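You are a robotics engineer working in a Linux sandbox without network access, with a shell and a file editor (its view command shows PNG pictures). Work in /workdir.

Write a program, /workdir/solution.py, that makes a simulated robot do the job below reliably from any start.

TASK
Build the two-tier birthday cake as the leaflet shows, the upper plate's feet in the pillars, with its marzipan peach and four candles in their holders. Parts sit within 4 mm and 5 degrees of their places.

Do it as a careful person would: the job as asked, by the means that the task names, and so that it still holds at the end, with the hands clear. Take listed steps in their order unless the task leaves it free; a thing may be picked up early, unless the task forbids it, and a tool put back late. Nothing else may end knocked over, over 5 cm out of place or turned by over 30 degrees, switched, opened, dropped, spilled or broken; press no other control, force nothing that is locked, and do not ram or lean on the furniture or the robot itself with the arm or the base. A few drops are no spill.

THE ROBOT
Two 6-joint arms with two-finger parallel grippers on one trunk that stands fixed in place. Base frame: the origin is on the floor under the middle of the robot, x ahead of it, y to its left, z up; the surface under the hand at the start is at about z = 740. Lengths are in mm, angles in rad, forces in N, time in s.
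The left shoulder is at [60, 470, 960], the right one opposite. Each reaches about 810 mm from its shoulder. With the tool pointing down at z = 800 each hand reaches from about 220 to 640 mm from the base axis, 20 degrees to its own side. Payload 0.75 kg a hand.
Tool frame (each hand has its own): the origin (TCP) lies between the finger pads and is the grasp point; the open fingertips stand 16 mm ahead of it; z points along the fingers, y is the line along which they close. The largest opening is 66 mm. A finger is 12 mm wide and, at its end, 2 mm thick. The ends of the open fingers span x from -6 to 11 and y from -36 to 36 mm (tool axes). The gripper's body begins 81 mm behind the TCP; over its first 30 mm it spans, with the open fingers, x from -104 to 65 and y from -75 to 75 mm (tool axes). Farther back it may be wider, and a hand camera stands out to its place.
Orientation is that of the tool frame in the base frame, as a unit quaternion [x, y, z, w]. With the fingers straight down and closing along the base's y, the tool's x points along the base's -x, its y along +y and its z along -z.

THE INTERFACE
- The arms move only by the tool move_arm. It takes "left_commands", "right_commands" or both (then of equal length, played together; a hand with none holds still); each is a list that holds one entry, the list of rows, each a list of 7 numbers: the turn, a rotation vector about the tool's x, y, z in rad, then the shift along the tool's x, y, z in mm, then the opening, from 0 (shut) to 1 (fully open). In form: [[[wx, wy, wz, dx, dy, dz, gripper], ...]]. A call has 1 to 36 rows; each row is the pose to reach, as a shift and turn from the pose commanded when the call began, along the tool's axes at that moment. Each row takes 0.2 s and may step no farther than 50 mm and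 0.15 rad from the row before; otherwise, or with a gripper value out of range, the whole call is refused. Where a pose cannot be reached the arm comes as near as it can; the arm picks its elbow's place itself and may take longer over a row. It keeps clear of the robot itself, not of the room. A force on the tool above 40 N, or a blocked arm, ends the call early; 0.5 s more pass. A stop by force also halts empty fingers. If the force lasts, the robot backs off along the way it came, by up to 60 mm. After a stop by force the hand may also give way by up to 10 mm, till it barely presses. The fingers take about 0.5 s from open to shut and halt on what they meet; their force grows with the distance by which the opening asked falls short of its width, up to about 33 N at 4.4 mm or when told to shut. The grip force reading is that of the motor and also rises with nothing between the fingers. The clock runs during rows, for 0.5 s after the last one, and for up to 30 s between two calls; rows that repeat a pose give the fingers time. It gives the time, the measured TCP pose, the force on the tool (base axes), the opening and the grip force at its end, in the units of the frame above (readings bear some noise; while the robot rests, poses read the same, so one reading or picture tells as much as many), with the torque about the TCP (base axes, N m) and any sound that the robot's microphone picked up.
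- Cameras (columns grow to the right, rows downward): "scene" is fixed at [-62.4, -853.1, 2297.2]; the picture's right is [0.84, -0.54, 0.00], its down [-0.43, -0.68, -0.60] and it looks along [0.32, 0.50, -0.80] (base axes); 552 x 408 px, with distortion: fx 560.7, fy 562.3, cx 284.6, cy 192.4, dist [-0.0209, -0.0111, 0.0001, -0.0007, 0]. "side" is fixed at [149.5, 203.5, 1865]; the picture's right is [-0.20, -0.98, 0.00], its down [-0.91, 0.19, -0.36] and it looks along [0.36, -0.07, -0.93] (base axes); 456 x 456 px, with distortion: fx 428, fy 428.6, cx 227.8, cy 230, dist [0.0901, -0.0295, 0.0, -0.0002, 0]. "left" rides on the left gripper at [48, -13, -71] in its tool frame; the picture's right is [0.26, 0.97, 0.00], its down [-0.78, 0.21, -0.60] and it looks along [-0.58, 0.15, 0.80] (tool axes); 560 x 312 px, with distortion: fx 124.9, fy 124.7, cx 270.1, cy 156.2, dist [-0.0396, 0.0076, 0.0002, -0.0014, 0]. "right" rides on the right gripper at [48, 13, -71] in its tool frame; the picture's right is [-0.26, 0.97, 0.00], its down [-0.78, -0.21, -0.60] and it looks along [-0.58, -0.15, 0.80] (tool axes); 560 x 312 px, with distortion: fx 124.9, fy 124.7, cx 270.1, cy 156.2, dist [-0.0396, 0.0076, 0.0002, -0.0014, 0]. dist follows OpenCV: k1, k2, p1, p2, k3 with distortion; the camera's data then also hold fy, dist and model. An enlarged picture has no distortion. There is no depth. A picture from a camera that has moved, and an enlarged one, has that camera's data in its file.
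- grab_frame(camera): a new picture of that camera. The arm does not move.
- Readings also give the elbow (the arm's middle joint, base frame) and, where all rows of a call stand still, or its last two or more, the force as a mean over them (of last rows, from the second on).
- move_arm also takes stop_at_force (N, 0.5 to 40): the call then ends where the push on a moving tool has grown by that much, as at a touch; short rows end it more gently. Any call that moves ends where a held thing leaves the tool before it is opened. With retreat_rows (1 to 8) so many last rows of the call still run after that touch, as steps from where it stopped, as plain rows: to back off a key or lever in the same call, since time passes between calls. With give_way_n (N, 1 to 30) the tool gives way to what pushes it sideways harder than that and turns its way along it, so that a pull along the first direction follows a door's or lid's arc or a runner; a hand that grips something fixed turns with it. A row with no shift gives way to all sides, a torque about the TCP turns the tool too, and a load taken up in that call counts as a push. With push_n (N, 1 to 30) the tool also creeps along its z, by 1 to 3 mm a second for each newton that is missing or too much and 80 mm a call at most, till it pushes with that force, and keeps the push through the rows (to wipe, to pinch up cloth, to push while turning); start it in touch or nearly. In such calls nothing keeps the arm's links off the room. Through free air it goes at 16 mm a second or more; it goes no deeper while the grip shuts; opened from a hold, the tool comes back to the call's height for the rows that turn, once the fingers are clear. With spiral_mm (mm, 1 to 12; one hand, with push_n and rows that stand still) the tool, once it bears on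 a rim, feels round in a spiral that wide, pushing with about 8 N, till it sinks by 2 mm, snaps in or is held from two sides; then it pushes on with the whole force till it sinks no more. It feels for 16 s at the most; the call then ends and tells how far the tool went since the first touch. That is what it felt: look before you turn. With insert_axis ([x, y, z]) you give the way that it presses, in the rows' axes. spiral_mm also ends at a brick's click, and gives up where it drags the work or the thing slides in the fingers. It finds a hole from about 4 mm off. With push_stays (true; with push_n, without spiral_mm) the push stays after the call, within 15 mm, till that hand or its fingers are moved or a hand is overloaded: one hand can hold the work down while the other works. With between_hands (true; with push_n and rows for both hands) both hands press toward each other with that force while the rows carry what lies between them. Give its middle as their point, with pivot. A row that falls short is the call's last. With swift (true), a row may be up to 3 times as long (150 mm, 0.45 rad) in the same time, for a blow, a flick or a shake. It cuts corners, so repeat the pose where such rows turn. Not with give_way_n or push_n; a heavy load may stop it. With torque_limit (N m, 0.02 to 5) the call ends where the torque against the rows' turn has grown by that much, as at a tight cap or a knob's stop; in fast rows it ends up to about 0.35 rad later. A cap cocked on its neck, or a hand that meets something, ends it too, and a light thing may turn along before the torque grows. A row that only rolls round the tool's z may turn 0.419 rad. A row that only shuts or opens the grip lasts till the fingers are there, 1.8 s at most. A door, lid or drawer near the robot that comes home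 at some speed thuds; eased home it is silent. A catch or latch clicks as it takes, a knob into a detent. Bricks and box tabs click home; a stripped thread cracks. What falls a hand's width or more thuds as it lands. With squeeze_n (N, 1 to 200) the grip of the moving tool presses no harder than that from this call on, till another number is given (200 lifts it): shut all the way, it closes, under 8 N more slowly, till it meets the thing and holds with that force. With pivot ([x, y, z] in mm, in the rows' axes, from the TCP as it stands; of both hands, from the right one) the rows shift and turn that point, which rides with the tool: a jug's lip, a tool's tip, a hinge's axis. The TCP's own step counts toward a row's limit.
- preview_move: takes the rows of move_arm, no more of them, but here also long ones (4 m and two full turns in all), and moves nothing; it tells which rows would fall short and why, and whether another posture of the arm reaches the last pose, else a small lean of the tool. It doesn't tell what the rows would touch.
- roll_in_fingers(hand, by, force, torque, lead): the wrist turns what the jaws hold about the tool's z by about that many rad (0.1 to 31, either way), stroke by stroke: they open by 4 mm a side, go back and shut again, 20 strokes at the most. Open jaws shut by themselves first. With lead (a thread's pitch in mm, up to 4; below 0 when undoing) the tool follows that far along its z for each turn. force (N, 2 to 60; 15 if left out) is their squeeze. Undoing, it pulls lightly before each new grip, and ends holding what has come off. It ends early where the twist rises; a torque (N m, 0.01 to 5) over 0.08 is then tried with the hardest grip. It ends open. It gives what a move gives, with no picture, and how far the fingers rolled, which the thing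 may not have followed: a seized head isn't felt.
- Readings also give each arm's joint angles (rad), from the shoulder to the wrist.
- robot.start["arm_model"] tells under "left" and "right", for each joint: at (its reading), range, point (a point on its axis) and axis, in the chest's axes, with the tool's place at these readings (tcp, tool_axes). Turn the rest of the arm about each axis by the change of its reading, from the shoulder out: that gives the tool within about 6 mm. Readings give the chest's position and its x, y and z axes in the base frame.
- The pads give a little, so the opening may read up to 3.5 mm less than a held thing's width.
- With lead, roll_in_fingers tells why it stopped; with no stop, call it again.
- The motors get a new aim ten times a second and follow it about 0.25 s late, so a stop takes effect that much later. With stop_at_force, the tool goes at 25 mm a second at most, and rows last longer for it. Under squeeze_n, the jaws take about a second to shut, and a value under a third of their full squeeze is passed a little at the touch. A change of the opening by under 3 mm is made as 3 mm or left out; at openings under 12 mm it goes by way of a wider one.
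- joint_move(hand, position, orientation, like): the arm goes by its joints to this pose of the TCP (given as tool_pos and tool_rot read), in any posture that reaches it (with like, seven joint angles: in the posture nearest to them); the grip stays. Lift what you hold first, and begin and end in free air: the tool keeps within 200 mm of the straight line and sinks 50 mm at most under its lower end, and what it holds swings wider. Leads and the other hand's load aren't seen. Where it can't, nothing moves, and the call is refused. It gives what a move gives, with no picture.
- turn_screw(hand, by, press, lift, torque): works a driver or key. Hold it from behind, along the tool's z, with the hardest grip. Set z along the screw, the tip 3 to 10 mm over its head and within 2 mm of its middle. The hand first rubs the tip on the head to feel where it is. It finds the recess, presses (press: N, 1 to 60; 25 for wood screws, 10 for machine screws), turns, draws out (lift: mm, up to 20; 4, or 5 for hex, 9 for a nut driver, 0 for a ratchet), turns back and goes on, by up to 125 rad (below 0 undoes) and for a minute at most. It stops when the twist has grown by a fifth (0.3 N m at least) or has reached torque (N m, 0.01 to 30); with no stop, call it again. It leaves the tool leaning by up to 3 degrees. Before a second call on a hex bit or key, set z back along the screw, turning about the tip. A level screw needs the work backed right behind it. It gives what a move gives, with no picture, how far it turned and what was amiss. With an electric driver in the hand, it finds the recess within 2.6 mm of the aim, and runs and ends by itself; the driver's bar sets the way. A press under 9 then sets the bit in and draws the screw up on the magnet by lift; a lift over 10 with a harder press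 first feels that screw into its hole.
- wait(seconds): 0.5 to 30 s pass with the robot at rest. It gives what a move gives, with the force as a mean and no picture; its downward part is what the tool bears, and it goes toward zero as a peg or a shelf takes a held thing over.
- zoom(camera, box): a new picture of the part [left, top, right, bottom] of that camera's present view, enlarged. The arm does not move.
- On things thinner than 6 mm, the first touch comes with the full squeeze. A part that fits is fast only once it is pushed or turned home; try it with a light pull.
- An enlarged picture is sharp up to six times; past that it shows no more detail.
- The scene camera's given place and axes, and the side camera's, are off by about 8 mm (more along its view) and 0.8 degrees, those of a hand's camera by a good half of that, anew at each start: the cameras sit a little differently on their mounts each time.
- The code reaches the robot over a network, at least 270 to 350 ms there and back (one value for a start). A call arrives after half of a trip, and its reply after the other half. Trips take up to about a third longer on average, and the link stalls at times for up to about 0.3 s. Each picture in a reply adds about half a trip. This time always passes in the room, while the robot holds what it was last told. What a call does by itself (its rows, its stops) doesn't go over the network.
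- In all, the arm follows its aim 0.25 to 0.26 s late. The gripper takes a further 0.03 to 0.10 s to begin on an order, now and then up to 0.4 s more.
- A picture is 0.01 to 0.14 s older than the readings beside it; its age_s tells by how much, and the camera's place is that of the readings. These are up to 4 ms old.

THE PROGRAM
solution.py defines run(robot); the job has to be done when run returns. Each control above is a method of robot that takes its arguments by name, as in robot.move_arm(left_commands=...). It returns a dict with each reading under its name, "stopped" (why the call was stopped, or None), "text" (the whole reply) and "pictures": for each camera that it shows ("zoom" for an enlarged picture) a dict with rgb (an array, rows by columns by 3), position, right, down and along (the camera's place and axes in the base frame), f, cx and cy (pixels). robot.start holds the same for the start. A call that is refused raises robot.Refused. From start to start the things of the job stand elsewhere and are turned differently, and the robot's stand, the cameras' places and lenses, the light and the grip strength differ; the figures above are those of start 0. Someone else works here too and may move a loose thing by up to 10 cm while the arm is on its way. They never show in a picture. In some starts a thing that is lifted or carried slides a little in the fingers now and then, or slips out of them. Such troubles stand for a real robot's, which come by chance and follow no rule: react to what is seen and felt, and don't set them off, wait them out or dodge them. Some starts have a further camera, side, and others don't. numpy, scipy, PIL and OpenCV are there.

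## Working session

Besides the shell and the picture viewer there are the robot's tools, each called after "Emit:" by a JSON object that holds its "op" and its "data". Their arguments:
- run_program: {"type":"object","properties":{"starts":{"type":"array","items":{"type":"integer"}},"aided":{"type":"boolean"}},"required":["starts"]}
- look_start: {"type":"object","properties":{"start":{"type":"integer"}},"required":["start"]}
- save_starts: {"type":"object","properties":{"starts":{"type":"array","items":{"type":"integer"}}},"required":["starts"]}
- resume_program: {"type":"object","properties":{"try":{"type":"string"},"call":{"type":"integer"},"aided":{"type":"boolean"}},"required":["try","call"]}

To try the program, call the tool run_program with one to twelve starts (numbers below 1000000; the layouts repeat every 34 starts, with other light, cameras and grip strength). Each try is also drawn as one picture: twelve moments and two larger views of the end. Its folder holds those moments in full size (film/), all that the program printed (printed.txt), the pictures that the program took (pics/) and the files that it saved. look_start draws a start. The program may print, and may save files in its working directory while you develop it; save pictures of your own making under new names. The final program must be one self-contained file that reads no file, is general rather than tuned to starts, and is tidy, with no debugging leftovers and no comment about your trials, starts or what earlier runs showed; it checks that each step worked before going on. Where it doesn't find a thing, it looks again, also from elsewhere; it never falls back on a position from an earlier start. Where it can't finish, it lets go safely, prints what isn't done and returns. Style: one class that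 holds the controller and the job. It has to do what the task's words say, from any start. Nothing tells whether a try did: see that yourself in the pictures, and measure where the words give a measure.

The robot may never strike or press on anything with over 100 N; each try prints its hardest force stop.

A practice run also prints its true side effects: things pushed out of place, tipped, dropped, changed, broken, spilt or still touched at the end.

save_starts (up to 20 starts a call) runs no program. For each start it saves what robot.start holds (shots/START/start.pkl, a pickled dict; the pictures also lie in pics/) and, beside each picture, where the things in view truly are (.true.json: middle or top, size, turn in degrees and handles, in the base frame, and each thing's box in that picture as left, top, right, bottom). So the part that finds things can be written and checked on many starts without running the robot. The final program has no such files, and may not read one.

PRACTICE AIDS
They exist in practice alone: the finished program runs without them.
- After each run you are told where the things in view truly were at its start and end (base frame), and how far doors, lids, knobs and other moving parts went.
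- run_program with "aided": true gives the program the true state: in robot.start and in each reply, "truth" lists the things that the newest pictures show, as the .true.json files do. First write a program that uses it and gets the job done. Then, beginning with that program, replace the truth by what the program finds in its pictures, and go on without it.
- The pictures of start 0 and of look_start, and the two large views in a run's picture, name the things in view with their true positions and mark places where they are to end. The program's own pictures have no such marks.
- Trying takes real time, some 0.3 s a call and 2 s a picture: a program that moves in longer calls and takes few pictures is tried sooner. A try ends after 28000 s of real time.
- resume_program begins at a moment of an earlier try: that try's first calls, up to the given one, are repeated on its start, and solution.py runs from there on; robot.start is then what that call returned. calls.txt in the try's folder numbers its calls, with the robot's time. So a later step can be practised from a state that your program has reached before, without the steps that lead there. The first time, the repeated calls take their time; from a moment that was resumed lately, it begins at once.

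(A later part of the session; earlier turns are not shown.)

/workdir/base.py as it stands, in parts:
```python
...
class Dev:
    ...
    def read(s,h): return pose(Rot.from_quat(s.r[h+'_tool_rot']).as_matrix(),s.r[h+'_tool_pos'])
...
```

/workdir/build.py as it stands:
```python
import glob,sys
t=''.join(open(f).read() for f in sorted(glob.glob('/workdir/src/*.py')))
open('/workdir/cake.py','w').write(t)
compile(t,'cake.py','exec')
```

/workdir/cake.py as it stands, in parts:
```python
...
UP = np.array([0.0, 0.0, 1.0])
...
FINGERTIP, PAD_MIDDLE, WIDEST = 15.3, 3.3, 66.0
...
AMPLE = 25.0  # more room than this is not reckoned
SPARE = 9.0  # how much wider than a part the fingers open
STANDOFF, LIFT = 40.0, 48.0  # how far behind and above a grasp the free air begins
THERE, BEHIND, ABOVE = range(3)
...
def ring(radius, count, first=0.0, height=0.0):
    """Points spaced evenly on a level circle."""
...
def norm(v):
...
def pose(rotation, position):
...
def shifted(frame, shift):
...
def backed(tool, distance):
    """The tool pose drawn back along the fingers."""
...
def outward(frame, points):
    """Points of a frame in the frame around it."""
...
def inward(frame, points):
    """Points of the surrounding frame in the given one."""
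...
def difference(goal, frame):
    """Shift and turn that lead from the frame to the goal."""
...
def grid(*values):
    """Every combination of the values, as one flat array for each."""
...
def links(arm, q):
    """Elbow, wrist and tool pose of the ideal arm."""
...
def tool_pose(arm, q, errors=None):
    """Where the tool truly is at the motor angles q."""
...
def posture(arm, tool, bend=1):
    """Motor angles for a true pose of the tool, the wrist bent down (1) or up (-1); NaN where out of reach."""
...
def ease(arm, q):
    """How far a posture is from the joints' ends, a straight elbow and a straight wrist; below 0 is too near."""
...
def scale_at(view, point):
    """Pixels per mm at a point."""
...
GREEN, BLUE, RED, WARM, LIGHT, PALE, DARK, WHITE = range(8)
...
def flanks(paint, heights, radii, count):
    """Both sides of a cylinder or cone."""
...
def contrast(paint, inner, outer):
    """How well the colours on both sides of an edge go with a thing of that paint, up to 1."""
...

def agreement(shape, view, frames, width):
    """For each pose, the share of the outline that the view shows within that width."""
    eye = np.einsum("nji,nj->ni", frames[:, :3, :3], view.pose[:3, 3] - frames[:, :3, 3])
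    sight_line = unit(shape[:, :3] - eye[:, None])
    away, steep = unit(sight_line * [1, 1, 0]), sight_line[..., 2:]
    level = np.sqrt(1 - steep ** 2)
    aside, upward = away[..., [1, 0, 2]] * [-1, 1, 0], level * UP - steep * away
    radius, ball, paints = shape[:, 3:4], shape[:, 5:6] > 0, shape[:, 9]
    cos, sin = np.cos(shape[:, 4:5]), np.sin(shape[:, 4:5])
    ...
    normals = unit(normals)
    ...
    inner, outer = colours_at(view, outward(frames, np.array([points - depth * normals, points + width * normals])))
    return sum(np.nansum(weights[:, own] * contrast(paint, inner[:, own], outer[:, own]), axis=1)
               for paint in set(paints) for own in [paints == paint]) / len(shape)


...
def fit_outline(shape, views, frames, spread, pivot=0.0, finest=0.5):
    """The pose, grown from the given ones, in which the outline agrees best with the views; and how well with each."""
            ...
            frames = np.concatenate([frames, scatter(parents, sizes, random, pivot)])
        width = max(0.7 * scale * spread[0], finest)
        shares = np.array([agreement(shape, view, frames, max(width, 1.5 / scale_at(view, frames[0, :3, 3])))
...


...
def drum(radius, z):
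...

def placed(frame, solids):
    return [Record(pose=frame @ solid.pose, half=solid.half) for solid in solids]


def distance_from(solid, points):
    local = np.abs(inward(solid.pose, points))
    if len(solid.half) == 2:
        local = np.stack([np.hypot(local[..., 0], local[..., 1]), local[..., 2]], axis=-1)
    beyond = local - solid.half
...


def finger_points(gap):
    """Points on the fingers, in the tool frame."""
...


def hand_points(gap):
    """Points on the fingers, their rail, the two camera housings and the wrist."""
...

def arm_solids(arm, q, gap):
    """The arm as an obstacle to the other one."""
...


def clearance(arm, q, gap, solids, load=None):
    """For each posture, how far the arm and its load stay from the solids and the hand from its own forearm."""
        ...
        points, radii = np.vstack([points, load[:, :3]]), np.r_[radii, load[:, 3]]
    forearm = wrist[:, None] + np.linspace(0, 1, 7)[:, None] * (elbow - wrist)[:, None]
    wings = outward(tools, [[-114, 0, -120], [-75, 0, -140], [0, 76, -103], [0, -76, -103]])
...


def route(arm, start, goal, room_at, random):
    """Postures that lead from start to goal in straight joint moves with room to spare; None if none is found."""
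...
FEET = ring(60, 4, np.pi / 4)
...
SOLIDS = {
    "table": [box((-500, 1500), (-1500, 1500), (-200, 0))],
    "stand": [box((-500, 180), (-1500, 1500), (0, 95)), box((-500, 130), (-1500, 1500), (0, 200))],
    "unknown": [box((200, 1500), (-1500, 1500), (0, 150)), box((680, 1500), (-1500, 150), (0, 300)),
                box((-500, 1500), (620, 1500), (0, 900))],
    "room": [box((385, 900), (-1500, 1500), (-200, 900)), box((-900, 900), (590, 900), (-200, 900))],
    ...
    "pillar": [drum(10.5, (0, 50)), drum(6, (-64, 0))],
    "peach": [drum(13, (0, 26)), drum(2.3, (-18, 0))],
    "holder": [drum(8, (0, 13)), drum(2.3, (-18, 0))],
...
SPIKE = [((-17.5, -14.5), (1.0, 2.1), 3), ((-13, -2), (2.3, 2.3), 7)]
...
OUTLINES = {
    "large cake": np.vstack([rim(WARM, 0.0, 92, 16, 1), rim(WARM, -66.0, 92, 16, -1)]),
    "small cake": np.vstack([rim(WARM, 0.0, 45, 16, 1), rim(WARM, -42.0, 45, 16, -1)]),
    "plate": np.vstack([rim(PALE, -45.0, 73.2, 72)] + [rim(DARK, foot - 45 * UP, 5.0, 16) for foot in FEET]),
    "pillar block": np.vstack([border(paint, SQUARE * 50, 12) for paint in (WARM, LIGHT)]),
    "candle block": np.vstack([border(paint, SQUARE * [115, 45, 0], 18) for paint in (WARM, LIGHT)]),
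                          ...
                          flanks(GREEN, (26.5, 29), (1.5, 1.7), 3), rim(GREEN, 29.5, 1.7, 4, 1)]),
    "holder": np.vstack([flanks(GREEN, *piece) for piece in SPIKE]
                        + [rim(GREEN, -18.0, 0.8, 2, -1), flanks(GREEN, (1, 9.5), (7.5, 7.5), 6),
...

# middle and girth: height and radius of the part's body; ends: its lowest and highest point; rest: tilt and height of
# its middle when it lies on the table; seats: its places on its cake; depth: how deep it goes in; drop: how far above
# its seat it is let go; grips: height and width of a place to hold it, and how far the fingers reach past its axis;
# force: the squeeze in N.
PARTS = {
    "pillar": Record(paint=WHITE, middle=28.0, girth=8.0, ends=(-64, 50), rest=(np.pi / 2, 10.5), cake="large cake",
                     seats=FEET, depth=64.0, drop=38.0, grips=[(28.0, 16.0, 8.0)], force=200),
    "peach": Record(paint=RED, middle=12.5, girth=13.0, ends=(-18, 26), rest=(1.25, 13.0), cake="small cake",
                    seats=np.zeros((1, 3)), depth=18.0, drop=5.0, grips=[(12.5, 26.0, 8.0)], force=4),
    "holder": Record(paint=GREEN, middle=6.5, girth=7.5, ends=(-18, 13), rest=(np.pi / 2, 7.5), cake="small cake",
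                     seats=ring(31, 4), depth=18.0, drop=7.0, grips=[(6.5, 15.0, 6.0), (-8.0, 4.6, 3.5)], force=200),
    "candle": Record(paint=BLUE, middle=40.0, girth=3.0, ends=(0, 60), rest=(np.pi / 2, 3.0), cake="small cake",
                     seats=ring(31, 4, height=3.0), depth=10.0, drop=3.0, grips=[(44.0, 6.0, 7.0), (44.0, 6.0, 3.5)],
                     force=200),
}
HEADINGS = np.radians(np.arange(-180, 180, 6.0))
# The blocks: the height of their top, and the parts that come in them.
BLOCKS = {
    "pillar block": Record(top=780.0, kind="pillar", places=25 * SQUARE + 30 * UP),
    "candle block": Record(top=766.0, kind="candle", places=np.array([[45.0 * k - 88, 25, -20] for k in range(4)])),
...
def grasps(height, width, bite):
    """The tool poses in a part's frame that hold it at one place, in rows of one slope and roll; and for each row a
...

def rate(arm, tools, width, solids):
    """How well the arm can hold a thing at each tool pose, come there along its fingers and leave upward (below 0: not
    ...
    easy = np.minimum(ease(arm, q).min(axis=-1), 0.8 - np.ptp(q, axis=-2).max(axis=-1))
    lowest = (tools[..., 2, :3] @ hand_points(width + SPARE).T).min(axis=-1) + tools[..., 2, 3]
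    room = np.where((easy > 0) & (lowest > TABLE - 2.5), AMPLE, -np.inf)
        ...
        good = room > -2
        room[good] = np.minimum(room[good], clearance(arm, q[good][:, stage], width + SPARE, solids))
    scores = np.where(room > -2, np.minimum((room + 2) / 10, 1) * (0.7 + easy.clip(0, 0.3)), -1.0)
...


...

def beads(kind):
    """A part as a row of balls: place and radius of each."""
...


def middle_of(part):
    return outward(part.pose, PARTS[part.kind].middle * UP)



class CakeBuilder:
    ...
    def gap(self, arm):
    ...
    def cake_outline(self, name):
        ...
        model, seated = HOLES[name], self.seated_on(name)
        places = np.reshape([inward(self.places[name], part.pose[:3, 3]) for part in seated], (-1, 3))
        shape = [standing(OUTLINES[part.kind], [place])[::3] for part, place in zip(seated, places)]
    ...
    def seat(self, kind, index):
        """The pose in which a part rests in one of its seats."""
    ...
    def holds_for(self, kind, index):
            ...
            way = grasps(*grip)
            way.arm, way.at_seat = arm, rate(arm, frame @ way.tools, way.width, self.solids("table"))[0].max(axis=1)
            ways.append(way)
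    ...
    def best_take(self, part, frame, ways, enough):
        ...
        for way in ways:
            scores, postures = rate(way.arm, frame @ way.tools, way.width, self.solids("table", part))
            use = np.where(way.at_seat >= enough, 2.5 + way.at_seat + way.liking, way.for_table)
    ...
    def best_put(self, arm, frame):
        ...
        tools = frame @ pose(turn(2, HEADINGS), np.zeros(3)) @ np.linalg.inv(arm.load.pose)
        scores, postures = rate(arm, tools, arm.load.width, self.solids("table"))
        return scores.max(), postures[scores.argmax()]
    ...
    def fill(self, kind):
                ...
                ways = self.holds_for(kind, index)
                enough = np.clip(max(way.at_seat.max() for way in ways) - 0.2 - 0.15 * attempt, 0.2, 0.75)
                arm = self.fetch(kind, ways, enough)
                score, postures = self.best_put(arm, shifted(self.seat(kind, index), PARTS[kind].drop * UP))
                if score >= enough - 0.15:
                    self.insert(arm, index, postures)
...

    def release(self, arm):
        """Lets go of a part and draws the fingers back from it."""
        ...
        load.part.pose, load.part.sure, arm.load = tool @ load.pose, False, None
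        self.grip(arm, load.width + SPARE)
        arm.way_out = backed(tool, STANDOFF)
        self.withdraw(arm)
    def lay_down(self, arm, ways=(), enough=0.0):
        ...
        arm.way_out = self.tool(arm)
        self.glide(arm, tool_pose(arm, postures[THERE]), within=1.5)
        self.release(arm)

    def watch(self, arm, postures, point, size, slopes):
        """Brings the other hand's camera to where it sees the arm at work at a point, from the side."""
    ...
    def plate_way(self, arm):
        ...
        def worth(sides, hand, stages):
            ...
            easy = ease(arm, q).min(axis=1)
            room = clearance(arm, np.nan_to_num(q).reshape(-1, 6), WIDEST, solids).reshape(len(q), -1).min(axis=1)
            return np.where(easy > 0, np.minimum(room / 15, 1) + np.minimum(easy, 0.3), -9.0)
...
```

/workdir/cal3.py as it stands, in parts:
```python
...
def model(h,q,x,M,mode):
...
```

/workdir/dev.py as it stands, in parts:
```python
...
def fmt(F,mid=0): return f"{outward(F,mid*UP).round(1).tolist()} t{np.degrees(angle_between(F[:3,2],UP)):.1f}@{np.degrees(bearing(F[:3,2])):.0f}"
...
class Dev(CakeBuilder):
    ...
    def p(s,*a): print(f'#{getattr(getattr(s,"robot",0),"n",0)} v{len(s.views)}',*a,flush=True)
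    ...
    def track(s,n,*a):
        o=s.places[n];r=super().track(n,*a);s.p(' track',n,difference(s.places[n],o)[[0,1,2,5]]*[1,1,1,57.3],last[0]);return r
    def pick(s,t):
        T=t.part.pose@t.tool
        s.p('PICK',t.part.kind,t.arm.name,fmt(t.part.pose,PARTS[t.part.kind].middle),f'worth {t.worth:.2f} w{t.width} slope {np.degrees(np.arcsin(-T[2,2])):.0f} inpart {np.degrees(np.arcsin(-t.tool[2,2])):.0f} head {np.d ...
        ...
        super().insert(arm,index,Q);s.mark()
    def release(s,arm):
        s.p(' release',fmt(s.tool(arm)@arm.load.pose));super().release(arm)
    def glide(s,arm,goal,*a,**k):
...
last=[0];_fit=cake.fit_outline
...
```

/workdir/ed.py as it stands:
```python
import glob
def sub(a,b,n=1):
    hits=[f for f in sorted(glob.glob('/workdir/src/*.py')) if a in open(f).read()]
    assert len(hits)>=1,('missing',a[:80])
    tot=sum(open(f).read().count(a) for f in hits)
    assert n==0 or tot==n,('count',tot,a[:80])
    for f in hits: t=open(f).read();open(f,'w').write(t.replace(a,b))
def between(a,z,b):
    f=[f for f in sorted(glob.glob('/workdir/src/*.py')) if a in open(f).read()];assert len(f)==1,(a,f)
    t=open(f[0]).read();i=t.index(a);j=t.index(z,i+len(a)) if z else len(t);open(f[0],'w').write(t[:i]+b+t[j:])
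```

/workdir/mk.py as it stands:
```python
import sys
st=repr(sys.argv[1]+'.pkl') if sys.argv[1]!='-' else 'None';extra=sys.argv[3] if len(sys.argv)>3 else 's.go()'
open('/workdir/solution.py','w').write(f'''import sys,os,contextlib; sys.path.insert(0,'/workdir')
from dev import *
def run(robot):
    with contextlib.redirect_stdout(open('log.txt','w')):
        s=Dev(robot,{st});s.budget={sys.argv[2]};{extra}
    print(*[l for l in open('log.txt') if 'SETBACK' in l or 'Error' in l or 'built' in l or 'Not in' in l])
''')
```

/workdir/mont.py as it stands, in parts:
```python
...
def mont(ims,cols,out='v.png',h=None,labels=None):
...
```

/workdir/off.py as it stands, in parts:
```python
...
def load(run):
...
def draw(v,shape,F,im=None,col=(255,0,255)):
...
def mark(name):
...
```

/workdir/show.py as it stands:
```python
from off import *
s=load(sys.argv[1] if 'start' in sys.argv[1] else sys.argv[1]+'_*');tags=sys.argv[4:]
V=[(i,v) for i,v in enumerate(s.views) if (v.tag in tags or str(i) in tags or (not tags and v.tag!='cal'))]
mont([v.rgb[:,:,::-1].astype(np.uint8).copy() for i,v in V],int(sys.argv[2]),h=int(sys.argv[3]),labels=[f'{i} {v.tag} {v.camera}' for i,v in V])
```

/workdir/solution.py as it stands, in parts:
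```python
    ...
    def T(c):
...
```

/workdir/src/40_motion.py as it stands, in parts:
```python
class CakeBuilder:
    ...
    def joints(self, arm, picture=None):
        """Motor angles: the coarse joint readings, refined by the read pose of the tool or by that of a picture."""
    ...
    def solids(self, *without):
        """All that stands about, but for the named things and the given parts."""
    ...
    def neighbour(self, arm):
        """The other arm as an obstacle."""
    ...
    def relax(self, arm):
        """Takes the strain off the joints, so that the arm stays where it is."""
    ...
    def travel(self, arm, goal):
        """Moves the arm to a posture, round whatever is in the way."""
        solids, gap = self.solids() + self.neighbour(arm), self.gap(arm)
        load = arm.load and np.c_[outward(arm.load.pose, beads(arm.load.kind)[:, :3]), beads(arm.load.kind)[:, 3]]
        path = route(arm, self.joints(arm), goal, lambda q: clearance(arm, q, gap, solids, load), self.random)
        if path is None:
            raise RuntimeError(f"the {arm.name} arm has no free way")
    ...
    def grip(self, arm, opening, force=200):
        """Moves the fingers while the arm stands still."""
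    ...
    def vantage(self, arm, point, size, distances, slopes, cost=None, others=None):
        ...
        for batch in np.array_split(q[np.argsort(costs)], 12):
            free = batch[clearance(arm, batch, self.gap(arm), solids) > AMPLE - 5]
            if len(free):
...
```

```bash
cd /workdir; python3 - <<'E'
from ed import *
sub('''def placed(frame, solids):''','''def ball(radius, z):
    return Record(pose=pose(np.eye(3), z * UP), half=np.array([radius]))


def placed(frame, solids):''')
sub('''    if len(solid.half) == 2:
        local''','''    if len(solid.half) == 1:
        return norm(local) - solid.half[0]
    if len(solid.half) == 2:
        local''')
between("def finger_points(gap):","def arm_solids",'''def finger_points(gap, stroke=0.0):
    """Points on the fingers in the tool frame, and on their way if they shut by a stroke."""
    z, along_x, along_y, side = grid([FINGERTIP, 11, 6, 0, -7, -15, -24, -36, -52, -66],
                                     [0, 0.5, 1], [0, 0.5, 1], [-1, 1])
    low = np.interp(z, [-60, -52, FINGERTIP], [-20, -27, -1.7])
    high = np.interp(z, [-60, -52, -36, FINGERTIP], [20, 28, 19, 8.3])
    inner = (gap - stroke) / 2 + 0.087 * (FINGERTIP - z)
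    outer = gap / 2 + np.minimum(1.2 + 0.46 * (FINGERTIP - z), 27.5)
    return np.c_[low + along_x * (high - low), side * (inner + along_y * (outer - inner)), z]


def hand_beads(gap, stroke=0.0):
    """Balls, as place and radius, on the fingers, their rail, the two camera housings and the wrist."""
    housing = [[x, y, z] for x, z in ((-100, -96), (-114, -120), (-75, -140), (-60, -115), (-80, -105), (-38, -95))
               for y in (-25, 0, 25)]
    points = np.vstack([finger_points(gap, stroke), housing,
                        np.transpose(grid([-20, 20], np.linspace(-76, 76, 9), [-73, -103])),
                        np.transpose(grid([42, 63], [-21, 0, 21], [-71, -92])),
                        np.transpose(grid([-35, 35], [-30, 0, 30], [-135, -165, -200, -230]))])
    return np.c_[points, 0.04 * (FINGERTIP - points[:, 2])]


''')
between("def clearance(arm, q, gap","    forearm = wrist",'''def clearance(arm, q, beads, solids):
    """For each posture, how far the arm and the beads at its tool stay from the solids, and the hand from the arm."""
    elbow, wrist, _ = links(arm, q)
    tools, points, radii = tool_pose(arm, q), beads[:, :3], beads[:, 3]
''')
sub('''    lowest = (tools[..., 2, :3] @ hand_points(width + SPARE).T)''','''    hand = hand_beads(width + SPARE, SPARE)
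    lowest = (tools[..., 2, :3] @ hand[:, :3].T)''')
sub("q[good][:, stage], width + SPARE, solids","q[good][:, stage], hand, solids")
between("def beads(kind):","def middle_of",'''def load_beads(load):
    """What a hand holds as a row of balls in the tool frame."""
    return np.array([[*outward(solid.pose, offset * UP), solid.half[0]] for solid in placed(load.pose, SOLIDS[load.kind])
                     for offset in np.linspace(-1, 1, 5) * max(solid.half[-1] - solid.half[0], 0)])


''')
between("        solids, gap = self.solids() + self.neighbour(arm), self.gap(arm)","        if path is None",'''        solids, beads = self.solids() + self.neighbour(arm), hand_beads(self.gap(arm))
        if arm.load:
            beads = np.vstack([beads, load_beads(arm.load)])
        path = route(arm, self.joints(arm), goal, lambda q: clearance(arm, q, beads, solids), self.random)
''')
sub("clearance(arm, batch, self.gap(arm), solids)","clearance(arm, batch, hand_beads(self.gap(arm)), solids)")
sub("room = clearance(arm, np.nan_to_num(q).reshape(-1, 6), WIDEST, solids).reshape(len(q), -1).min(axis=1)","room = clearance(arm, np.nan_to_num(q).reshape(-1, 6), hand_beads(WIDEST), solids)\n            room = room.reshape(len(q), -1).min(axis=1)")
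sub('"peach": [drum(13, (0, 26)), drum(2.3, (-18, 0))]','"peach": [ball(13, 12.5), drum(2.3, (-18, 0))]')
sub("depth=18.0, drop=7.0, grips=[(6.5, 15.0, 6.0)","depth=18.0, drop=8.0, grips=[(7.5, 15.0, 6.0)")
E
python3 build.py; time python3 t1.py | head -20
```

```text
      [-25 -15  -5   5  15  25  35  45  55  65  75  85]
seat 3 [614.68  30.03 919.87]
l 15.0 0   .    .    .  0.12 0.17 0.04   .  0.10   .    .    .    . 
l 15.0 1   .    .    .    .  0.14 0.09   .    .    .    .    .    . 
r 15.0 0   .    .    .  0.03 0.05   .    .    .    .    .    .    . 
r 15.0 1   .    .    .    .  0.04   .    .    .    .    .    .    . 
seat 2 [583.74  -1.03 919.87]
l 15.0 0   .    .    .  0.32 0.38 0.38 0.28 0.02   .    .    .    . 
l 15.0 1   .    .    .    .  0.36 0.36 0.32 0.03   .    .    .    . 
r 15.0 0   .  0.24 0.50 0.85 1.00 1.00 1.00 0.95   .    .    .    . 
r 15.0 1   .    .  0.17 0.47 0.84 1.00 1.00 1.00   .    .    .    . 
seat 0 [583.62  60.97 919.87]
l 15.0 0 0.02 0.25 0.53 0.85 1.00 1.00 1.00 1.00 0.81   .    .    . 
l 15.0 1   .    .  0.18 0.47 0.87 1.00 1.00 1.00 0.90   .    .    . 
seat 1 [552.68  29.91 919.87]
l 15.0 0 0.02 0.27 0.55 0.85 1.00 1.00 1.00 1.00 0.98   .    .    . 
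l 15.0 1   .    .  0.18 0.50 0.92 1.00 1.00 1.00 0.97   .    .    . 
r 15.0 0 0.02 0.24 0.51 0.85 1.00 1.00 1.00 0.96   .    .    .    . 
r 15.0 1   .    .  0.18 0.47 0.86 1.00 1.00 1.00   .    .    .    . 
[440.7, -25.0, 747.6] t90.1@-79
real	0m1.930s
user	0m2.039s
sys	0m0.080s
```

```bash
cd /workdir; cat > t2.py <<'E'
from off import *
s=mark('032_start7/m718');a=s.L
H=np.degrees(HEADINGS);hs=np.flatnonzero((H>-100)&(H<30))
for g,drop,sp in (((7.5,15,6),8,9),((9,15,5),9,6)):
  w=grasps(*g);T=shifted(s.seat('holder',3),drop*UP)@w.tools
  print(g,drop,sp);print('    ',' '.join(f'{H[h]:5.0f}' for h in hs))
  for r in range(18,32):
    q=np.array([posture(a,T[r,hs],b) for b in (1,-1)]);e=ease(a,q);qq=np.where((e[0]>=e[1])[:,None],q[0],q[1]);e=e.max(0)
    c=clearance(a,np.nan_to_num(qq),hand_beads(15+sp,sp),s.solids('table'))
    print(-85+10*(r//2),r%2,' '.join('    .' if x<-.5 else f'{y:4.1f}'+('*' if x<0 else ' ') for x,y in zip(e,c)))
E
python3 t2.py
```

```text
(7.5, 15, 6) 8 9
       -96   -90   -84   -78   -72   -66   -60   -54   -48   -42   -36   -30   -24   -18   -12    -6     0     6    12    18    24    30
5 0     .  1.3* -0.3  -2.1  -3.4  -5.7  -7.7  -5.2  -6.4  -6.4  -6.4  -6.4  -6.4  -6.4  -6.4  -6.4  -6.4  -6.4  -6.4*     .     .     .
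5 1     . -2.8* -5.2  -6.8  -6.8  -6.8  -6.8  -6.8  -7.1  -9.2  -11.3* -12.0  -12.0  -12.0  -12.0  -12.0  -12.0  -12.0  -12.0*     .     .     .
15 0     .     .  0.2  -2.0  -3.9  -5.9  -8.9  -11.6  -11.2  -9.7  -11.8  -10.5  -11.5  -11.3  -8.8  -5.9  -3.8  -6.9  -9.7*     .     .     .
15 1     .     . -0.2  -2.0  -3.3  -5.3  -7.1  -8.2  -8.4  -7.0  -7.2  -7.0  -7.7  -7.9  -6.5  -4.3  -2.6  -5.1  -7.1*     .     .     .
25 0     .     .  0.7  -1.6  -3.8  -5.5  -8.1  -11.0  -11.7  -9.1* -9.4* -8.9  -9.9  -10.0  -8.1  -5.4  -3.5  -6.4      .     .     .     .
25 1     .     .  0.7  -1.0  -3.2  -5.2  -7.0  -10.1  -12.2  -10.2* -9.7* -9.4  -11.4  -12.8  -10.0  -6.7  -4.6  -7.8      .     .     .     .
35 0     .     .     . -0.9  -3.1  -5.0  -6.2  -7.6  -8.0  -6.8  -6.2  -5.0  -5.0  -5.0  -4.0  -2.2  -0.7      .     .     .     .     .
35 1     .     .     . -0.3  -2.8  -5.2  -7.0  -8.8  -10.7  -9.8  -9.7* -8.5  -8.4  -9.1  -7.8  -5.4  -3.5  -6.2*     .     .     .     .
45 0     .     .     .     .     . -3.7  -4.8  -4.9  -4.2  -3.3  -2.8  -1.9  -0.7  -0.2   0.8   2.1*     .     .     .     .     .     .
45 1     .     .     .     . -2.0* -4.3  -6.0  -6.9  -6.8  -6.3  -6.3* -5.5  -4.3  -4.0  -3.0  -1.4      .     .     .     .     .     .
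55 0     .     .     .     .     .     .     .     .     .     .     .     .     .     .     .     .     .     .     .     .     .     .
55 1     .     .     .     .     .     .     .     .     . -3.2* -2.2*     .     .     .     .     .     .     .     .     .     .     .
65 0     .     .     .     .     .     .     .     .     .     .     .     .     .     .     .     .     .     .     .     .     .     .
65 1     .     .     .     .     .     .     .     .     .     .     .     .     .     .     .     .     .     .     .     .     .     .
(9, 15, 5) 9 6
       -96   -90   -84   -78   -72   -66   -60   -54   -48   -42   -36   -30   -24   -18   -12    -6     0     6    12    18    24    30
5 0     .  2.6*  0.9  -1.0  -2.6  -5.3  -8.0  -10.0  -10.0  -8.9  -10.6  -9.7  -9.7  -9.4  -7.4  -4.9  -3.8  -5.8  -8.2*     .     .     .
5 1     . -1.1* -4.2  -4.2  -4.2  -4.2  -4.2  -4.2  -6.2  -8.3  -9.4* -9.4  -9.4  -9.4  -9.4  -9.4  -9.4  -9.4  -9.4*     .     .     .
15 0     .     .  1.8  -0.4  -2.4  -4.3  -7.4  -10.4  -12.2  -10.2  -10.9  -10.9  -11.6  -11.9  -9.3  -6.2  -4.1  -7.2  -10.3*     .     .     .
15 1     .     .  2.1   0.1  -2.1  -3.9  -6.3  -9.2  -11.2  -10.2  -8.8  -9.2  -10.1  -10.7  -8.8  -6.0  -3.9  -6.9  -9.6*     .     .     .
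25 0     .     .  2.5   0.6  -1.6  -3.4  -5.2  -7.6  -8.9  -8.3* -7.1* -6.6  -7.1  -7.3  -6.1  -4.0  -2.3  -4.8      .     .     .     .
25 1     .     .  2.6   0.9  -1.5  -3.7  -5.5  -8.5  -11.5  -11.7* -10.1* -9.3  -10.1  -11.3  -9.4  -6.5  -4.4  -7.5      .     .     .     .
35 0     .     .     .  1.8  -0.2  -2.1  -3.4  -4.1  -4.9  -4.6  -3.9  -3.3  -2.1  -2.0  -1.2   0.2   1.4      .     .     .     .     .
35 1     .     .     .  1.7  -0.4  -2.7  -4.6  -5.9  -7.4  -7.8  -7.3* -7.0  -5.7  -5.8  -5.0  -3.2  -1.7  -3.9*     .     .     .     .
45 0     .     .     .     .     . -0.2  -1.4  -2.0  -1.9  -1.1   0.1   0.6   1.5   1.8   2.6   3.9*     .     .     .     .     .     .
45 1     .     .     .     .  1.0* -1.0  -2.7  -3.8  -4.2  -3.6  -3.1* -2.9  -2.0  -1.8  -0.9   0.5      .     .     .     .     .     .
55 0     .     .     .     .     .     .     .     .     .     .     .     .     .     .     .     .     .     .     .     .     .     .
55 1     .     .     .     .     .     .     .     .     . -0.8*  0.3*     .     .     .     .     .     .     .     .     .     .     .
65 0     .     .     .     .     .     .     .     .     .     .     .     .     .     .     .     .     .     .     .     .     .     .
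65 1     .     .     .     .     .     .     .     .     .     .     .     .     .     .     .     .     .     .     .     .     .     .
```

```bash
cd /workdir; python3 - <<'E'
from ed import *
sub("def rate(arm, tools, width, solids):","def rate(arm, tools, width, spare, solids):")
sub("hand_beads(width + SPARE, SPARE)","hand_beads(width + spare, spare)")
sub("way.arm, way.at_seat = arm, rate(arm, frame @ way.tools, way.width, self.solids(\"table\"))[0].max(axis=1)",
    "scores = rate(arm, frame @ way.tools, way.width, model.spare, self.solids(\"table\"))[0]\n            way.arm, way.at_seat = arm, scores.max(axis=1)")
sub("rate(way.arm, frame @ way.tools, way.width, self","rate(way.arm, frame @ way.tools, way.width, SPARE, self")
sub("rate(arm, tools, arm.load.width, self","rate(arm, tools, arm.load.width, PARTS[arm.load.kind].spare, self")
sub("self.grip(arm, load.width + SPARE)","self.grip(arm, load.width + PARTS[load.kind].spare)")
sub("SPARE = 9.0  # how much wider than a part the fingers open","SPARE = 9.0  # how much wider than a part the fingers open to take it")
between("# middle and girth:","HEADINGS =",'''# middle and girth: height and radius of the part's body; ends: its lowest and highest point; rest: tilt and height of
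# its middle when it lies on the table; seats: its places on its cake; depth: how deep it goes in; drop and spare: how
# far above its seat it is let go, and by how much the fingers open; grips: height and width of a place to hold it, and
# how far the fingers reach past its axis; force: the squeeze in N.
PARTS = {
    "pillar": Record(paint=WHITE, middle=28.0, girth=8.0, ends=(-64, 50), rest=(np.pi / 2, 10.5),
                     cake="large cake", seats=FEET, depth=64.0, drop=38.0, spare=9.0,
                     grips=[(28.0, 16.0, 8.0)], force=200),
    "peach": Record(paint=RED, middle=12.5, girth=13.0, ends=(-18, 26), rest=(1.25, 13.0),
                    cake="small cake", seats=np.zeros((1, 3)), depth=18.0, drop=5.0, spare=8.0,
                    grips=[(12.5, 26.0, 8.0)], force=4),
    "holder": Record(paint=GREEN, middle=6.5, girth=7.5, ends=(-18, 13), rest=(np.pi / 2, 7.5),
                     cake="small cake", seats=ring(31, 4), depth=18.0, drop=8.5, spare=6.0,
                     grips=[(7.0, 15.0, 6.0), (9.5, 15.0, 5.0), (-8.0, 4.6, 3.5)], force=200),
    "candle": Record(paint=BLUE, middle=40.0, girth=3.0, ends=(0, 60), rest=(np.pi / 2, 3.0),
                     cake="small cake", seats=ring(31, 4, height=3.0), depth=10.0, drop=3.0, spare=8.0,
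                     grips=[(44.0, 6.0, 7.0), (44.0, 6.0, 3.5)], force=200),
}
''')
sub('''                enough = np.clip(max(way.at_seat.max() for way in ways) - 0.2 - 0.15 * attempt, 0.2, 0.75)
''','''                enough = max(way.at_seat.max(initial=0) for way in ways) * 0.75 ** (attempt + 1)
''')
sub("if score >= enough - 0.15:","if score >= 0.6 * enough:")
E
python3 build.py; time python3 t1.py | head -20; python3 mk.py 032_start7/m718 3
```

```text
      [-25 -15  -5   5  15  25  35  45  55  65  75  85]
seat 3 [614.68  30.03 919.87]
l 15.0 0   .    .    .  0.21 0.26 0.15 0.02 0.10   .    .    .    . 
l 15.0 1   .    .    .    .  0.23 0.20 0.04   .    .    .    .    . 
l 15.0 0   .    .    .  0.21 0.30 0.23 0.19 0.28   .    .    .    . 
l 15.0 1   .    .    .    .  0.32 0.25 0.14 0.02   .    .    .    . 
r 15.0 0   .    .    .  0.13 0.15 0.02   .    .    .    .    .    . 
r 15.0 1   .    .    .    .  0.14 0.08   .    .    .    .    .    . 
r 15.0 0   .    .    .  0.12 0.18 0.09   .    .    .    .    .    . 
r 15.0 1   .    .    .    .  0.21 0.10   .    .    .    .    .    . 
seat 2 [583.74  -1.03 919.87]
l 15.0 0   .    .    .  0.32 0.48 0.50 0.39 0.02   .    .    .    . 
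l 15.0 1   .    .    .    .  0.44 0.48 0.44 0.13   .    .    .    . 
l 15.0 0   .    .    .  0.45 0.54 0.55 0.45 0.21   .    .    .    . 
l 15.0 1   .    .    .  0.12 0.55 0.57 0.49 0.27   .    .    .    . 
r 15.0 0   .  0.24 0.50 0.85 1.00 1.00 1.00 0.99   .    .    .    . 
r 15.0 1   .    .  0.17 0.47 0.84 1.00 1.00 1.00   .    .    .    . 
r 15.0 0 0.14 0.40 0.72 1.00 1.00 1.00 1.00 1.00   .    .    .    . 
r 15.0 1   .  0.12 0.40 0.73 1.00 1.00 1.00 0.99   .    .    .    . 
seat 0 [583.62  60.97 919.87]Traceback (most recent call last):
  File "/workdir/t1.py", line 16, in <module>
    for w in W: show(f'{w.arm.name[0]} {w.width:4.1f}',rate(w.arm,p.pose@w.tools,w.width,s.solids('table',p))[0].max(1))
                                                       ~~~~^^^^^^^^^^^^^^^^^^^^^^^^^^^^^^^^^^^^^^^^^^^^^^^^^^
TypeError: rate() missing 1 required positional argument: 'solids'

real	0m2.258s
user	0m2.280s
sys	0m0.129s
```

Emit:
{"op": "resume_program", "data": {"try": "032_start7", "call": 718}}

```text
start 7: the program ran to its end; ended at 1279 s after 302 calls; force stops 0; side effects: pc holder is still touched; picture: runs/037_start7/film.png
truly, at the start (base frame, mm): cake pillar middle [520.0, 250.0, 803.0], turned -88.0 degrees; cake pillar middle [521.0, 200.0, 803.0], turned -88.0 degrees; cake pillar middle [570.0, 252.0, 803.0], turned -88.0 degrees; cake pillar middle [571.0, 202.0, 803.0], turned -88.0 degrees; small cake middle [629.0, 400.0, 804.0], turned -128.0 degrees; candle holder middle [434.0, -16.0, 748.0], turned 12.0 degrees; birthday candle middle [625.0, -156.0, 776.0], turned -106.0 degrees; candle holder middle [404.0, -103.0, 748.0], turned -66.0 degrees; birthday candle middle [612.0, -199.0, 776.0], turned -106.0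 degrees; candle holder middle [559.0, -119.0, 763.0], turned -50.0 degrees; birthday candle middle [599.0, -242.0, 776.0], turned -106.0 degrees; candle holder middle [575.0, -428.0, 748.0], turned 132.0 degrees; birthday candle middle [587.0, -286.0, 776.0], turned -106.0 degrees; marzipan peach middle [468.0, -389.0, 749.0], turned 12.0 degrees; pillar block middle [546.0, 226.0, 760.0], turned -88.0 degrees; large cake middle [579.0, 30.0, 781.0], turned -90.0 degrees
truly, at the end (base frame, mm): cake pillar middle [537.0, 73.0, 815.0], turned -91.0 degrees; cake pillar middle [622.0, -13.0, 815.0], turned -154.0 degrees; cake pillar middle [536.0, -13.0, 815.0], turned -81.0 degrees; small cake middle [579.0, 29.0, 891.0], turned -180.0 degrees; candle holder middle [434.0, -16.0, 748.0], turned 12.0 degrees; birthday candle middle [625.0, -156.0, 776.0], turned -106.0 degrees; candle holder middle [611.0, 31.0, 969.0], turned 130.0 degrees; birthday candle middle [612.0, -199.0, 776.0], turned -106.0 degrees; candle holder middle [559.0, -119.0, 763.0], turned -50.0 degrees; birthday candle middle [599.0, -242.0, 776.0], turned -106.0 degrees; candle holder middle [575.0, -428.0, 748.0], turned 132.0 degrees; birthday candle middle [587.0, -286.0, 776.0], turned -106.0 degrees; marzipan peach middle [580.0, 30.0, 923.0], turned -132.0 degrees; large cake middle [579.0, 30.0, 781.0], turned -90.0 degrees; pillar block middle [546.0, 226.0, 760.0], turned -88.0 degrees; candle block middle [576.0, -233.0, 753.0], turned -106.0 degrees
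#868 v23 SETBACK the holder can't be made out in the hand ['fill', 'insert', 'sight_load']
 #947 v29 SETBACK the small cake is not where it was ['fill', 'insert', 'track']
 #1020 v37 SETBACK the small cake is not where it was ['fill', 'insert', 'track']
```

```bash
cd /workdir; grep -v '   at ' runs/037_start7/log.txt | cut -c1-200; python3 show.py 037_start7 3 312 20 21 22 28 36
```

```text
#733 v2  track small cake [ 0.31  0.05 -0.23 90.02] [0.6  0.57]
#733 v2  f0 confirm peach [584.0, 30.3, 931.1] t7.7@8 [0.6  0.59] d [ 0.6  0.5 -1. ]
#771 v12  f1 study holder [569.5, -115.4, 766.3] t34.2@-141 [0.35 0.07] d [ -3.  -16.1  18.8]
#771 v12  f2 study holder [563.4, -118.0, 772.8] t6.5@154 [0.32 0.39] d global
#776 v13  f3 study holder [574.1, -96.5, 760.8] t10.9@-137 [0.   0.38 0.04] d [ 1.6  2.8 13.3]
#776 v13  f4 study holder [563.1, -118.0, 773.1] t6.7@160 [0.33 0.37 0.3 ] d global
#783 v14  f5 study holder [574.1, -96.5, 760.8] t11.1@-137 [0.   0.38 0.04 0.02] d [ 1.6  2.8 13.3]
#783 v14  f6 study holder [563.2, -118.0, 773.1] t6.9@159 [0.33 0.37 0.29 0.41] d global
#783 v14 PICK holder right [400.8, -106.6, 747.2] t90.8@-156 worth 0.90 w15.0 slope 83 inpart -5 head -103 camup False
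#787 v15  f7 pick holder [400.4, -106.7, 746.4] t90.8@-156 [0.63] d [-0.4 -0.1 -0.7]
#799 v15  gap 13.9 27.6
#807 v15  release [274.5, -14.5, 749.0] t89.5@52
#819 v17  f8 study holder [276.9, -7.1, 746.1] t90.0@53 [0.61 0.62] d [-1.5  2.2 -3. ]
#819 v17  f9 study holder [276.9, -7.1, 746.2] t90.1@53 [0.61 0.62] d global
#819 v17 PICK holder left [276.9, -7.1, 746.1] t90.0@53 worth 3.61 w15.0 slope 73 inpart 15 head -101 camup False
#830 v18  f10 pick holder [276.3, -6.7, 744.9] t90.0@53 [0.64] d [-0.6  0.4 -1.2]
#843 v18  gap 13.3 28.1
#843 v18 INSERT holder 2 head -84 [614.99  30.09 919.64] [ 0.41  1.08  0.68 -1.74 -0.98  1.47]
#845 v18   split
#846 v18   split
#855 v19  track small cake [-0.13  0.16  0.   -0.23] [0.34]
#857 v21  f11 sight_load holder [616.2, 33.2, 980.9] t3.9@59 [0.33 0.17] d [1.2 2.7 0.4]
#868 v23  f12 sight_load holder [614.0, 29.4, 951.4] t6.4@131 [0.27 0.16] d [-1.8 -0.4 -0.1]
#868 v23 SETBACK the holder can't be made out in the hand ['fill', 'insert', 'sight_load']
#880 v23   split
#881 v23   split
#889 v23  release [292.6, -26.6, 749.7] t90.3@53
#902 v25  track small cake [ -0.11   0.2    0.51 -89.92] [0.65 0.47]
#902 v25  f13 confirm peach [584.0, 30.6, 931.3] t13.7@-76 [0.58 0.63] d [-0.1  0.2 -0.3]
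#915 v27  f14 study holder [301.5, -28.5, 746.6] t89.4@51 [0.56 0.59] d [ 4.9 -7.  -3.1]
#915 v27  f15 study holder [301.5, -28.5, 746.6] t89.3@51 [0.56 0.59] d global
#915 v27 PICK holder left [301.5, -28.5, 746.6] t89.3@51 worth 3.59 w15.0 slope 44 inpart 45 head -114 camup False
#925 v28  f16 pick holder [300.4, -29.0, 744.3] t89.3@51 [0.58] d [-1.1 -0.6 -2.2]
#938 v28  gap 13.9 28.2
#938 v28 INSERT holder 3 head -24 [614.76  30.37 920.15] [ 0.72  0.86  0.77 -0.29  0.81  0.42]
#947 v29 SETBACK the small cake is not where it was ['fill', 'insert', 'track']
#961 v29  release [342.5, 22.3, 749.1] t90.2@52
#974 v31  track small cake [-0.26 -0.02 -0.25 90.06] [0.65 0.61]
#974 v31  f17 confirm peach [583.6, 31.1, 931.2] t15.6@34 [0.54 0.6 ] d [0.3 0.5 0.1]
#981 v33  f18 study holder [354.2, 23.0, 745.2] t86.3@41 [0.45 0.  ] d [ 7.7 -4.5 -3.9]
#981 v33  f19 study holder [353.2, 21.7, 746.6] t13.9@-6 [0.41 0.  ] d global
#987 v34  f20 study holder [353.9, 22.6, 745.6] t86.5@41 [0.45 0.   0.  ] d [ 7.4 -4.9 -3.5]
#987 v34  f21 study holder [401.0, 61.4, 748.0] t90.5@40 [-0.    0.23  0.4 ] d global
#991 v35  f22 study holder [353.9, 22.7, 745.5] t86.4@41 [ 0.45  0.   -0.    0.  ] d [ 7.4 -4.8 -3.6]
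#991 v35  f23 study holder [400.7, 60.4, 746.6] t91.1@38 [-0.    0.33  0.27  0.6 ] d global
#991 v35 PICK holder left [400.7, 60.4, 746.6] t91.1@38 worth 3.53 w15.0 slope 69 inpart 15 head -102 camup False
#996 v36  f24 pick holder [401.0, 60.0, 745.1] t91.1@38 [0.65] d [ 0.3 -0.3 -1.5]
#1011 v36  gap 13.9 28.3
#1011 v36 INSERT holder 2 head -84 [614.5   30.38 919.9 ] [ 0.41  1.07  0.68  1.4   1.06 -1.66]
#1020 v37 SETBACK the small cake is not where it was ['fill', 'insert', 'track']
#1020 v37 MARK 336 s cpu 32
```

View /workdir/v.png

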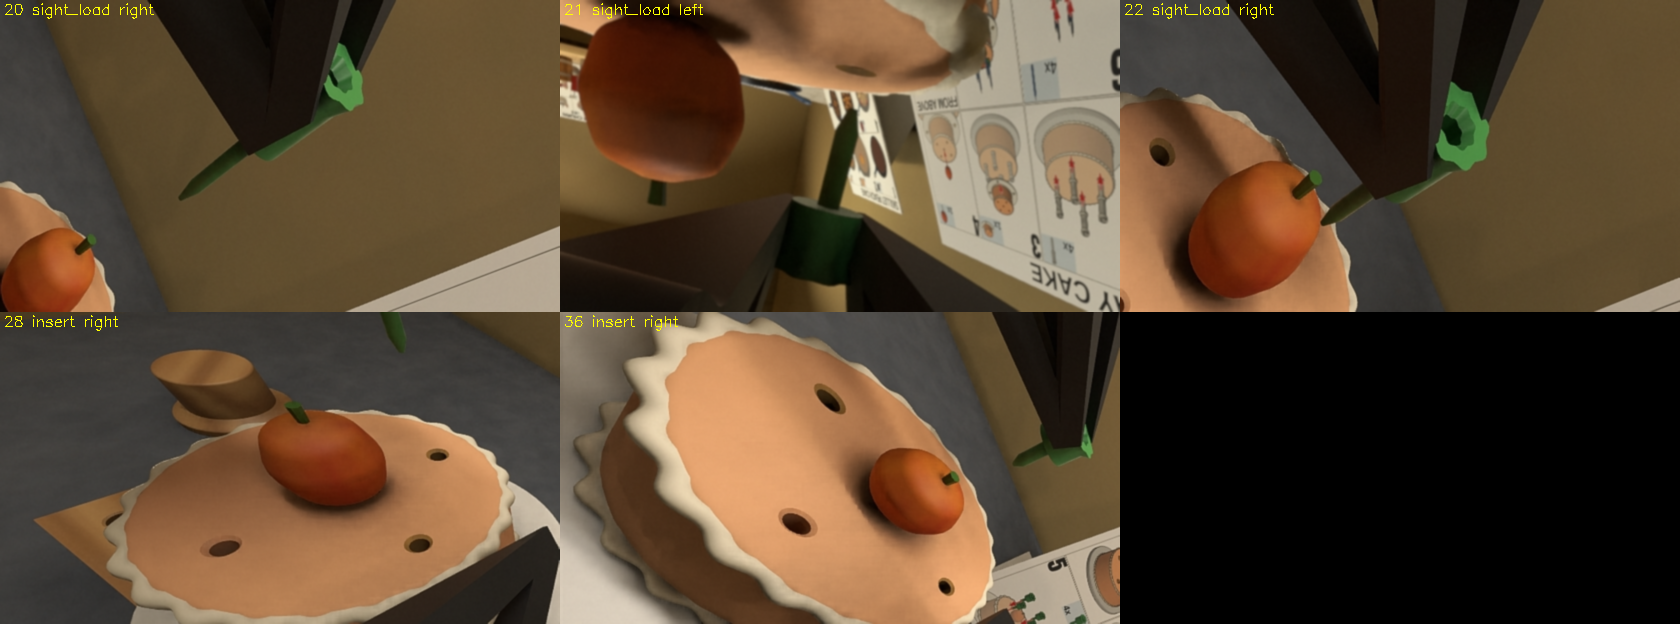

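```bash
cd /workdir; python3 - <<'E'
from ed import *
sub('''def agreement(shape, view, frames, width):
    """For each pose, the share of the outline that the view shows within that width."""''','''def agreement(shape, view, frames, width, excused=0.0):
    """For each pose, the share of the outline that the view shows within that width. What lies outside of the picture
    does not count, up to the excused share."""''')
sub('''    return sum(np.nansum(weights[:, own] * contrast(paint, inner[:, own], outer[:, own]), axis=1)
               for paint in set(paints) for own in [paints == paint]) / len(shape)''','''    count = len(shape) * (1 - np.minimum(np.isnan(inner[..., 0]).mean(axis=1), excused))
    return sum(np.nansum(weights[:, own] * contrast(paint, inner[:, own], outer[:, own]), axis=1)
               for paint in set(paints) for own in [paints == paint]) / count''')
between("        width = max(0.7 * scale * spread[0], finest)",None,'''        widths = [max(0.7 * scale * spread[0], finest, 1.5 / scale_at(view, frames[0, :3, 3])) for view in views]
        shares = sum(agreement(shape, view, frames, width) for view, width in zip(views, widths))
        frames = frames[np.argsort(-shares)[:int(15 + 25 * scale)]]
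    return frames[0], np.array([agreement(shape, view, frames[:1], width, 0.5)[0] for view, width in zip(views, widths)])
''')
sub('''"holder": np.vstack([flanks(GREEN, *piece) for piece in SPIKE]''','''"holder": np.vstack([flanks(paint, *piece) for piece in SPIKE for paint in (GREEN, WHITE)]''')
sub("np.reshape([inward(self.places[name], part.pose[:3, 3]) for part in seated], (-1, 3))","np.reshape([PARTS[part.kind].seats[part.seat] for part in seated], (-1, 3))")
sub('''        self.glide(arm, tool_pose(arm, postures[THERE]), within=1.5)
        self.release(arm)''','''        self.glide(arm, tool_pose(arm, postures[THERE]), within=1.5)
        self.glide(arm, shifted(self.tool(arm), -4 * UP), learn=False)
        self.relax(arm)
        self.release(arm, 3, 20)''')
between("    def release(self, arm):","        arm.way_out = backed(tool",'''    def release(self, arm, *spares):
        """Lets go of a part, opening by so much in turn, and draws the fingers back from it."""
        load, tool = arm.load, self.tool(arm)
        load.part.pose, load.part.sure, arm.load = tool @ load.pose, False, None
        for spare in spares:
            self.grip(arm, load.width + spare)
''')
sub("        self.release(arm)\n","        self.release(arm, model.spare)\n")
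t=open('dev.py').read()
t=t.replace("def release(s,arm):","def release(s,arm,*a):").replace("super().release(arm)","super().release(arm,*a)")
t=t.replace("o=s.places[n];r=super().track(n,*a);s.p(' track',n,difference(s.places[n],o)[[0,1,2,5]]*[1,1,1,57.3],last[0]);return r","o=s.places[n]\n        try: return super().track(n,*a)\n        finally: s.p(' track',n,difference(s.places[n],o)[[0,1,2,5]]*[1,1,1,57.3],last[0])")
open('dev.py','w').write(t)
E
python3 build.py; cat > t1.py <<'E'
from off import *
s=load('037_start7');ims=[]
for i in (11,12):
    kind,ids,F,F0,tag=s.fits[i];V=[s.views[j] for j in ids]
    G,sh=fit_outline(OUTLINES[kind],V,F0,[2]*3+[.1]*3,6.5);print(fmt(F0),fmt(F),fmt(G),sh,outward(G,-18*UP))
    ims+=[draw(v,OUTLINES[kind],G) for v in V]
for j in (18,28,36): s.track('small cake',[s.views[j]])
mont(ims,2,h=400)
E
python3 t1.py
```

```text
[615.0, 30.4, 974.0] t0.1@158 [616.0, 32.8, 974.4] t3.9@59 [615.1, 32.6, 974.4] t3.4@125 [0.47 0.28] [615.67  31.74 956.44]
[615.8, 29.8, 944.9] t0.1@140 [614.4, 28.9, 944.9] t6.4@131 [614.5, 29.1, 945.1] t3.8@164 [0.42 0.24] [615.69  28.77 927.12]
#0 v37  track small cake [-0.05 -0.34  0.   -0.17] [0.45]
#0 v37  track small cake [0. 0. 0. 0.] [0.32]Traceback (most recent call last):
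  File "/workdir/t1.py", line 7, in <module>
    for j in (18,28,36): s.track('small cake',[s.views[j]])
                         ~~~~~~~^^^^^^^^^^^^^^^^^^^^^^^^^^^
  File "/workdir/dev.py", line 43, in track
    try: return super().track(n,*a)
                ~~~~~~~~~~~~~^^^^^^
  File "/workdir/cake.py", line 1132, in track
    raise RuntimeError(f"the {name} is not where it was")
RuntimeError: the small cake is not where it was
```

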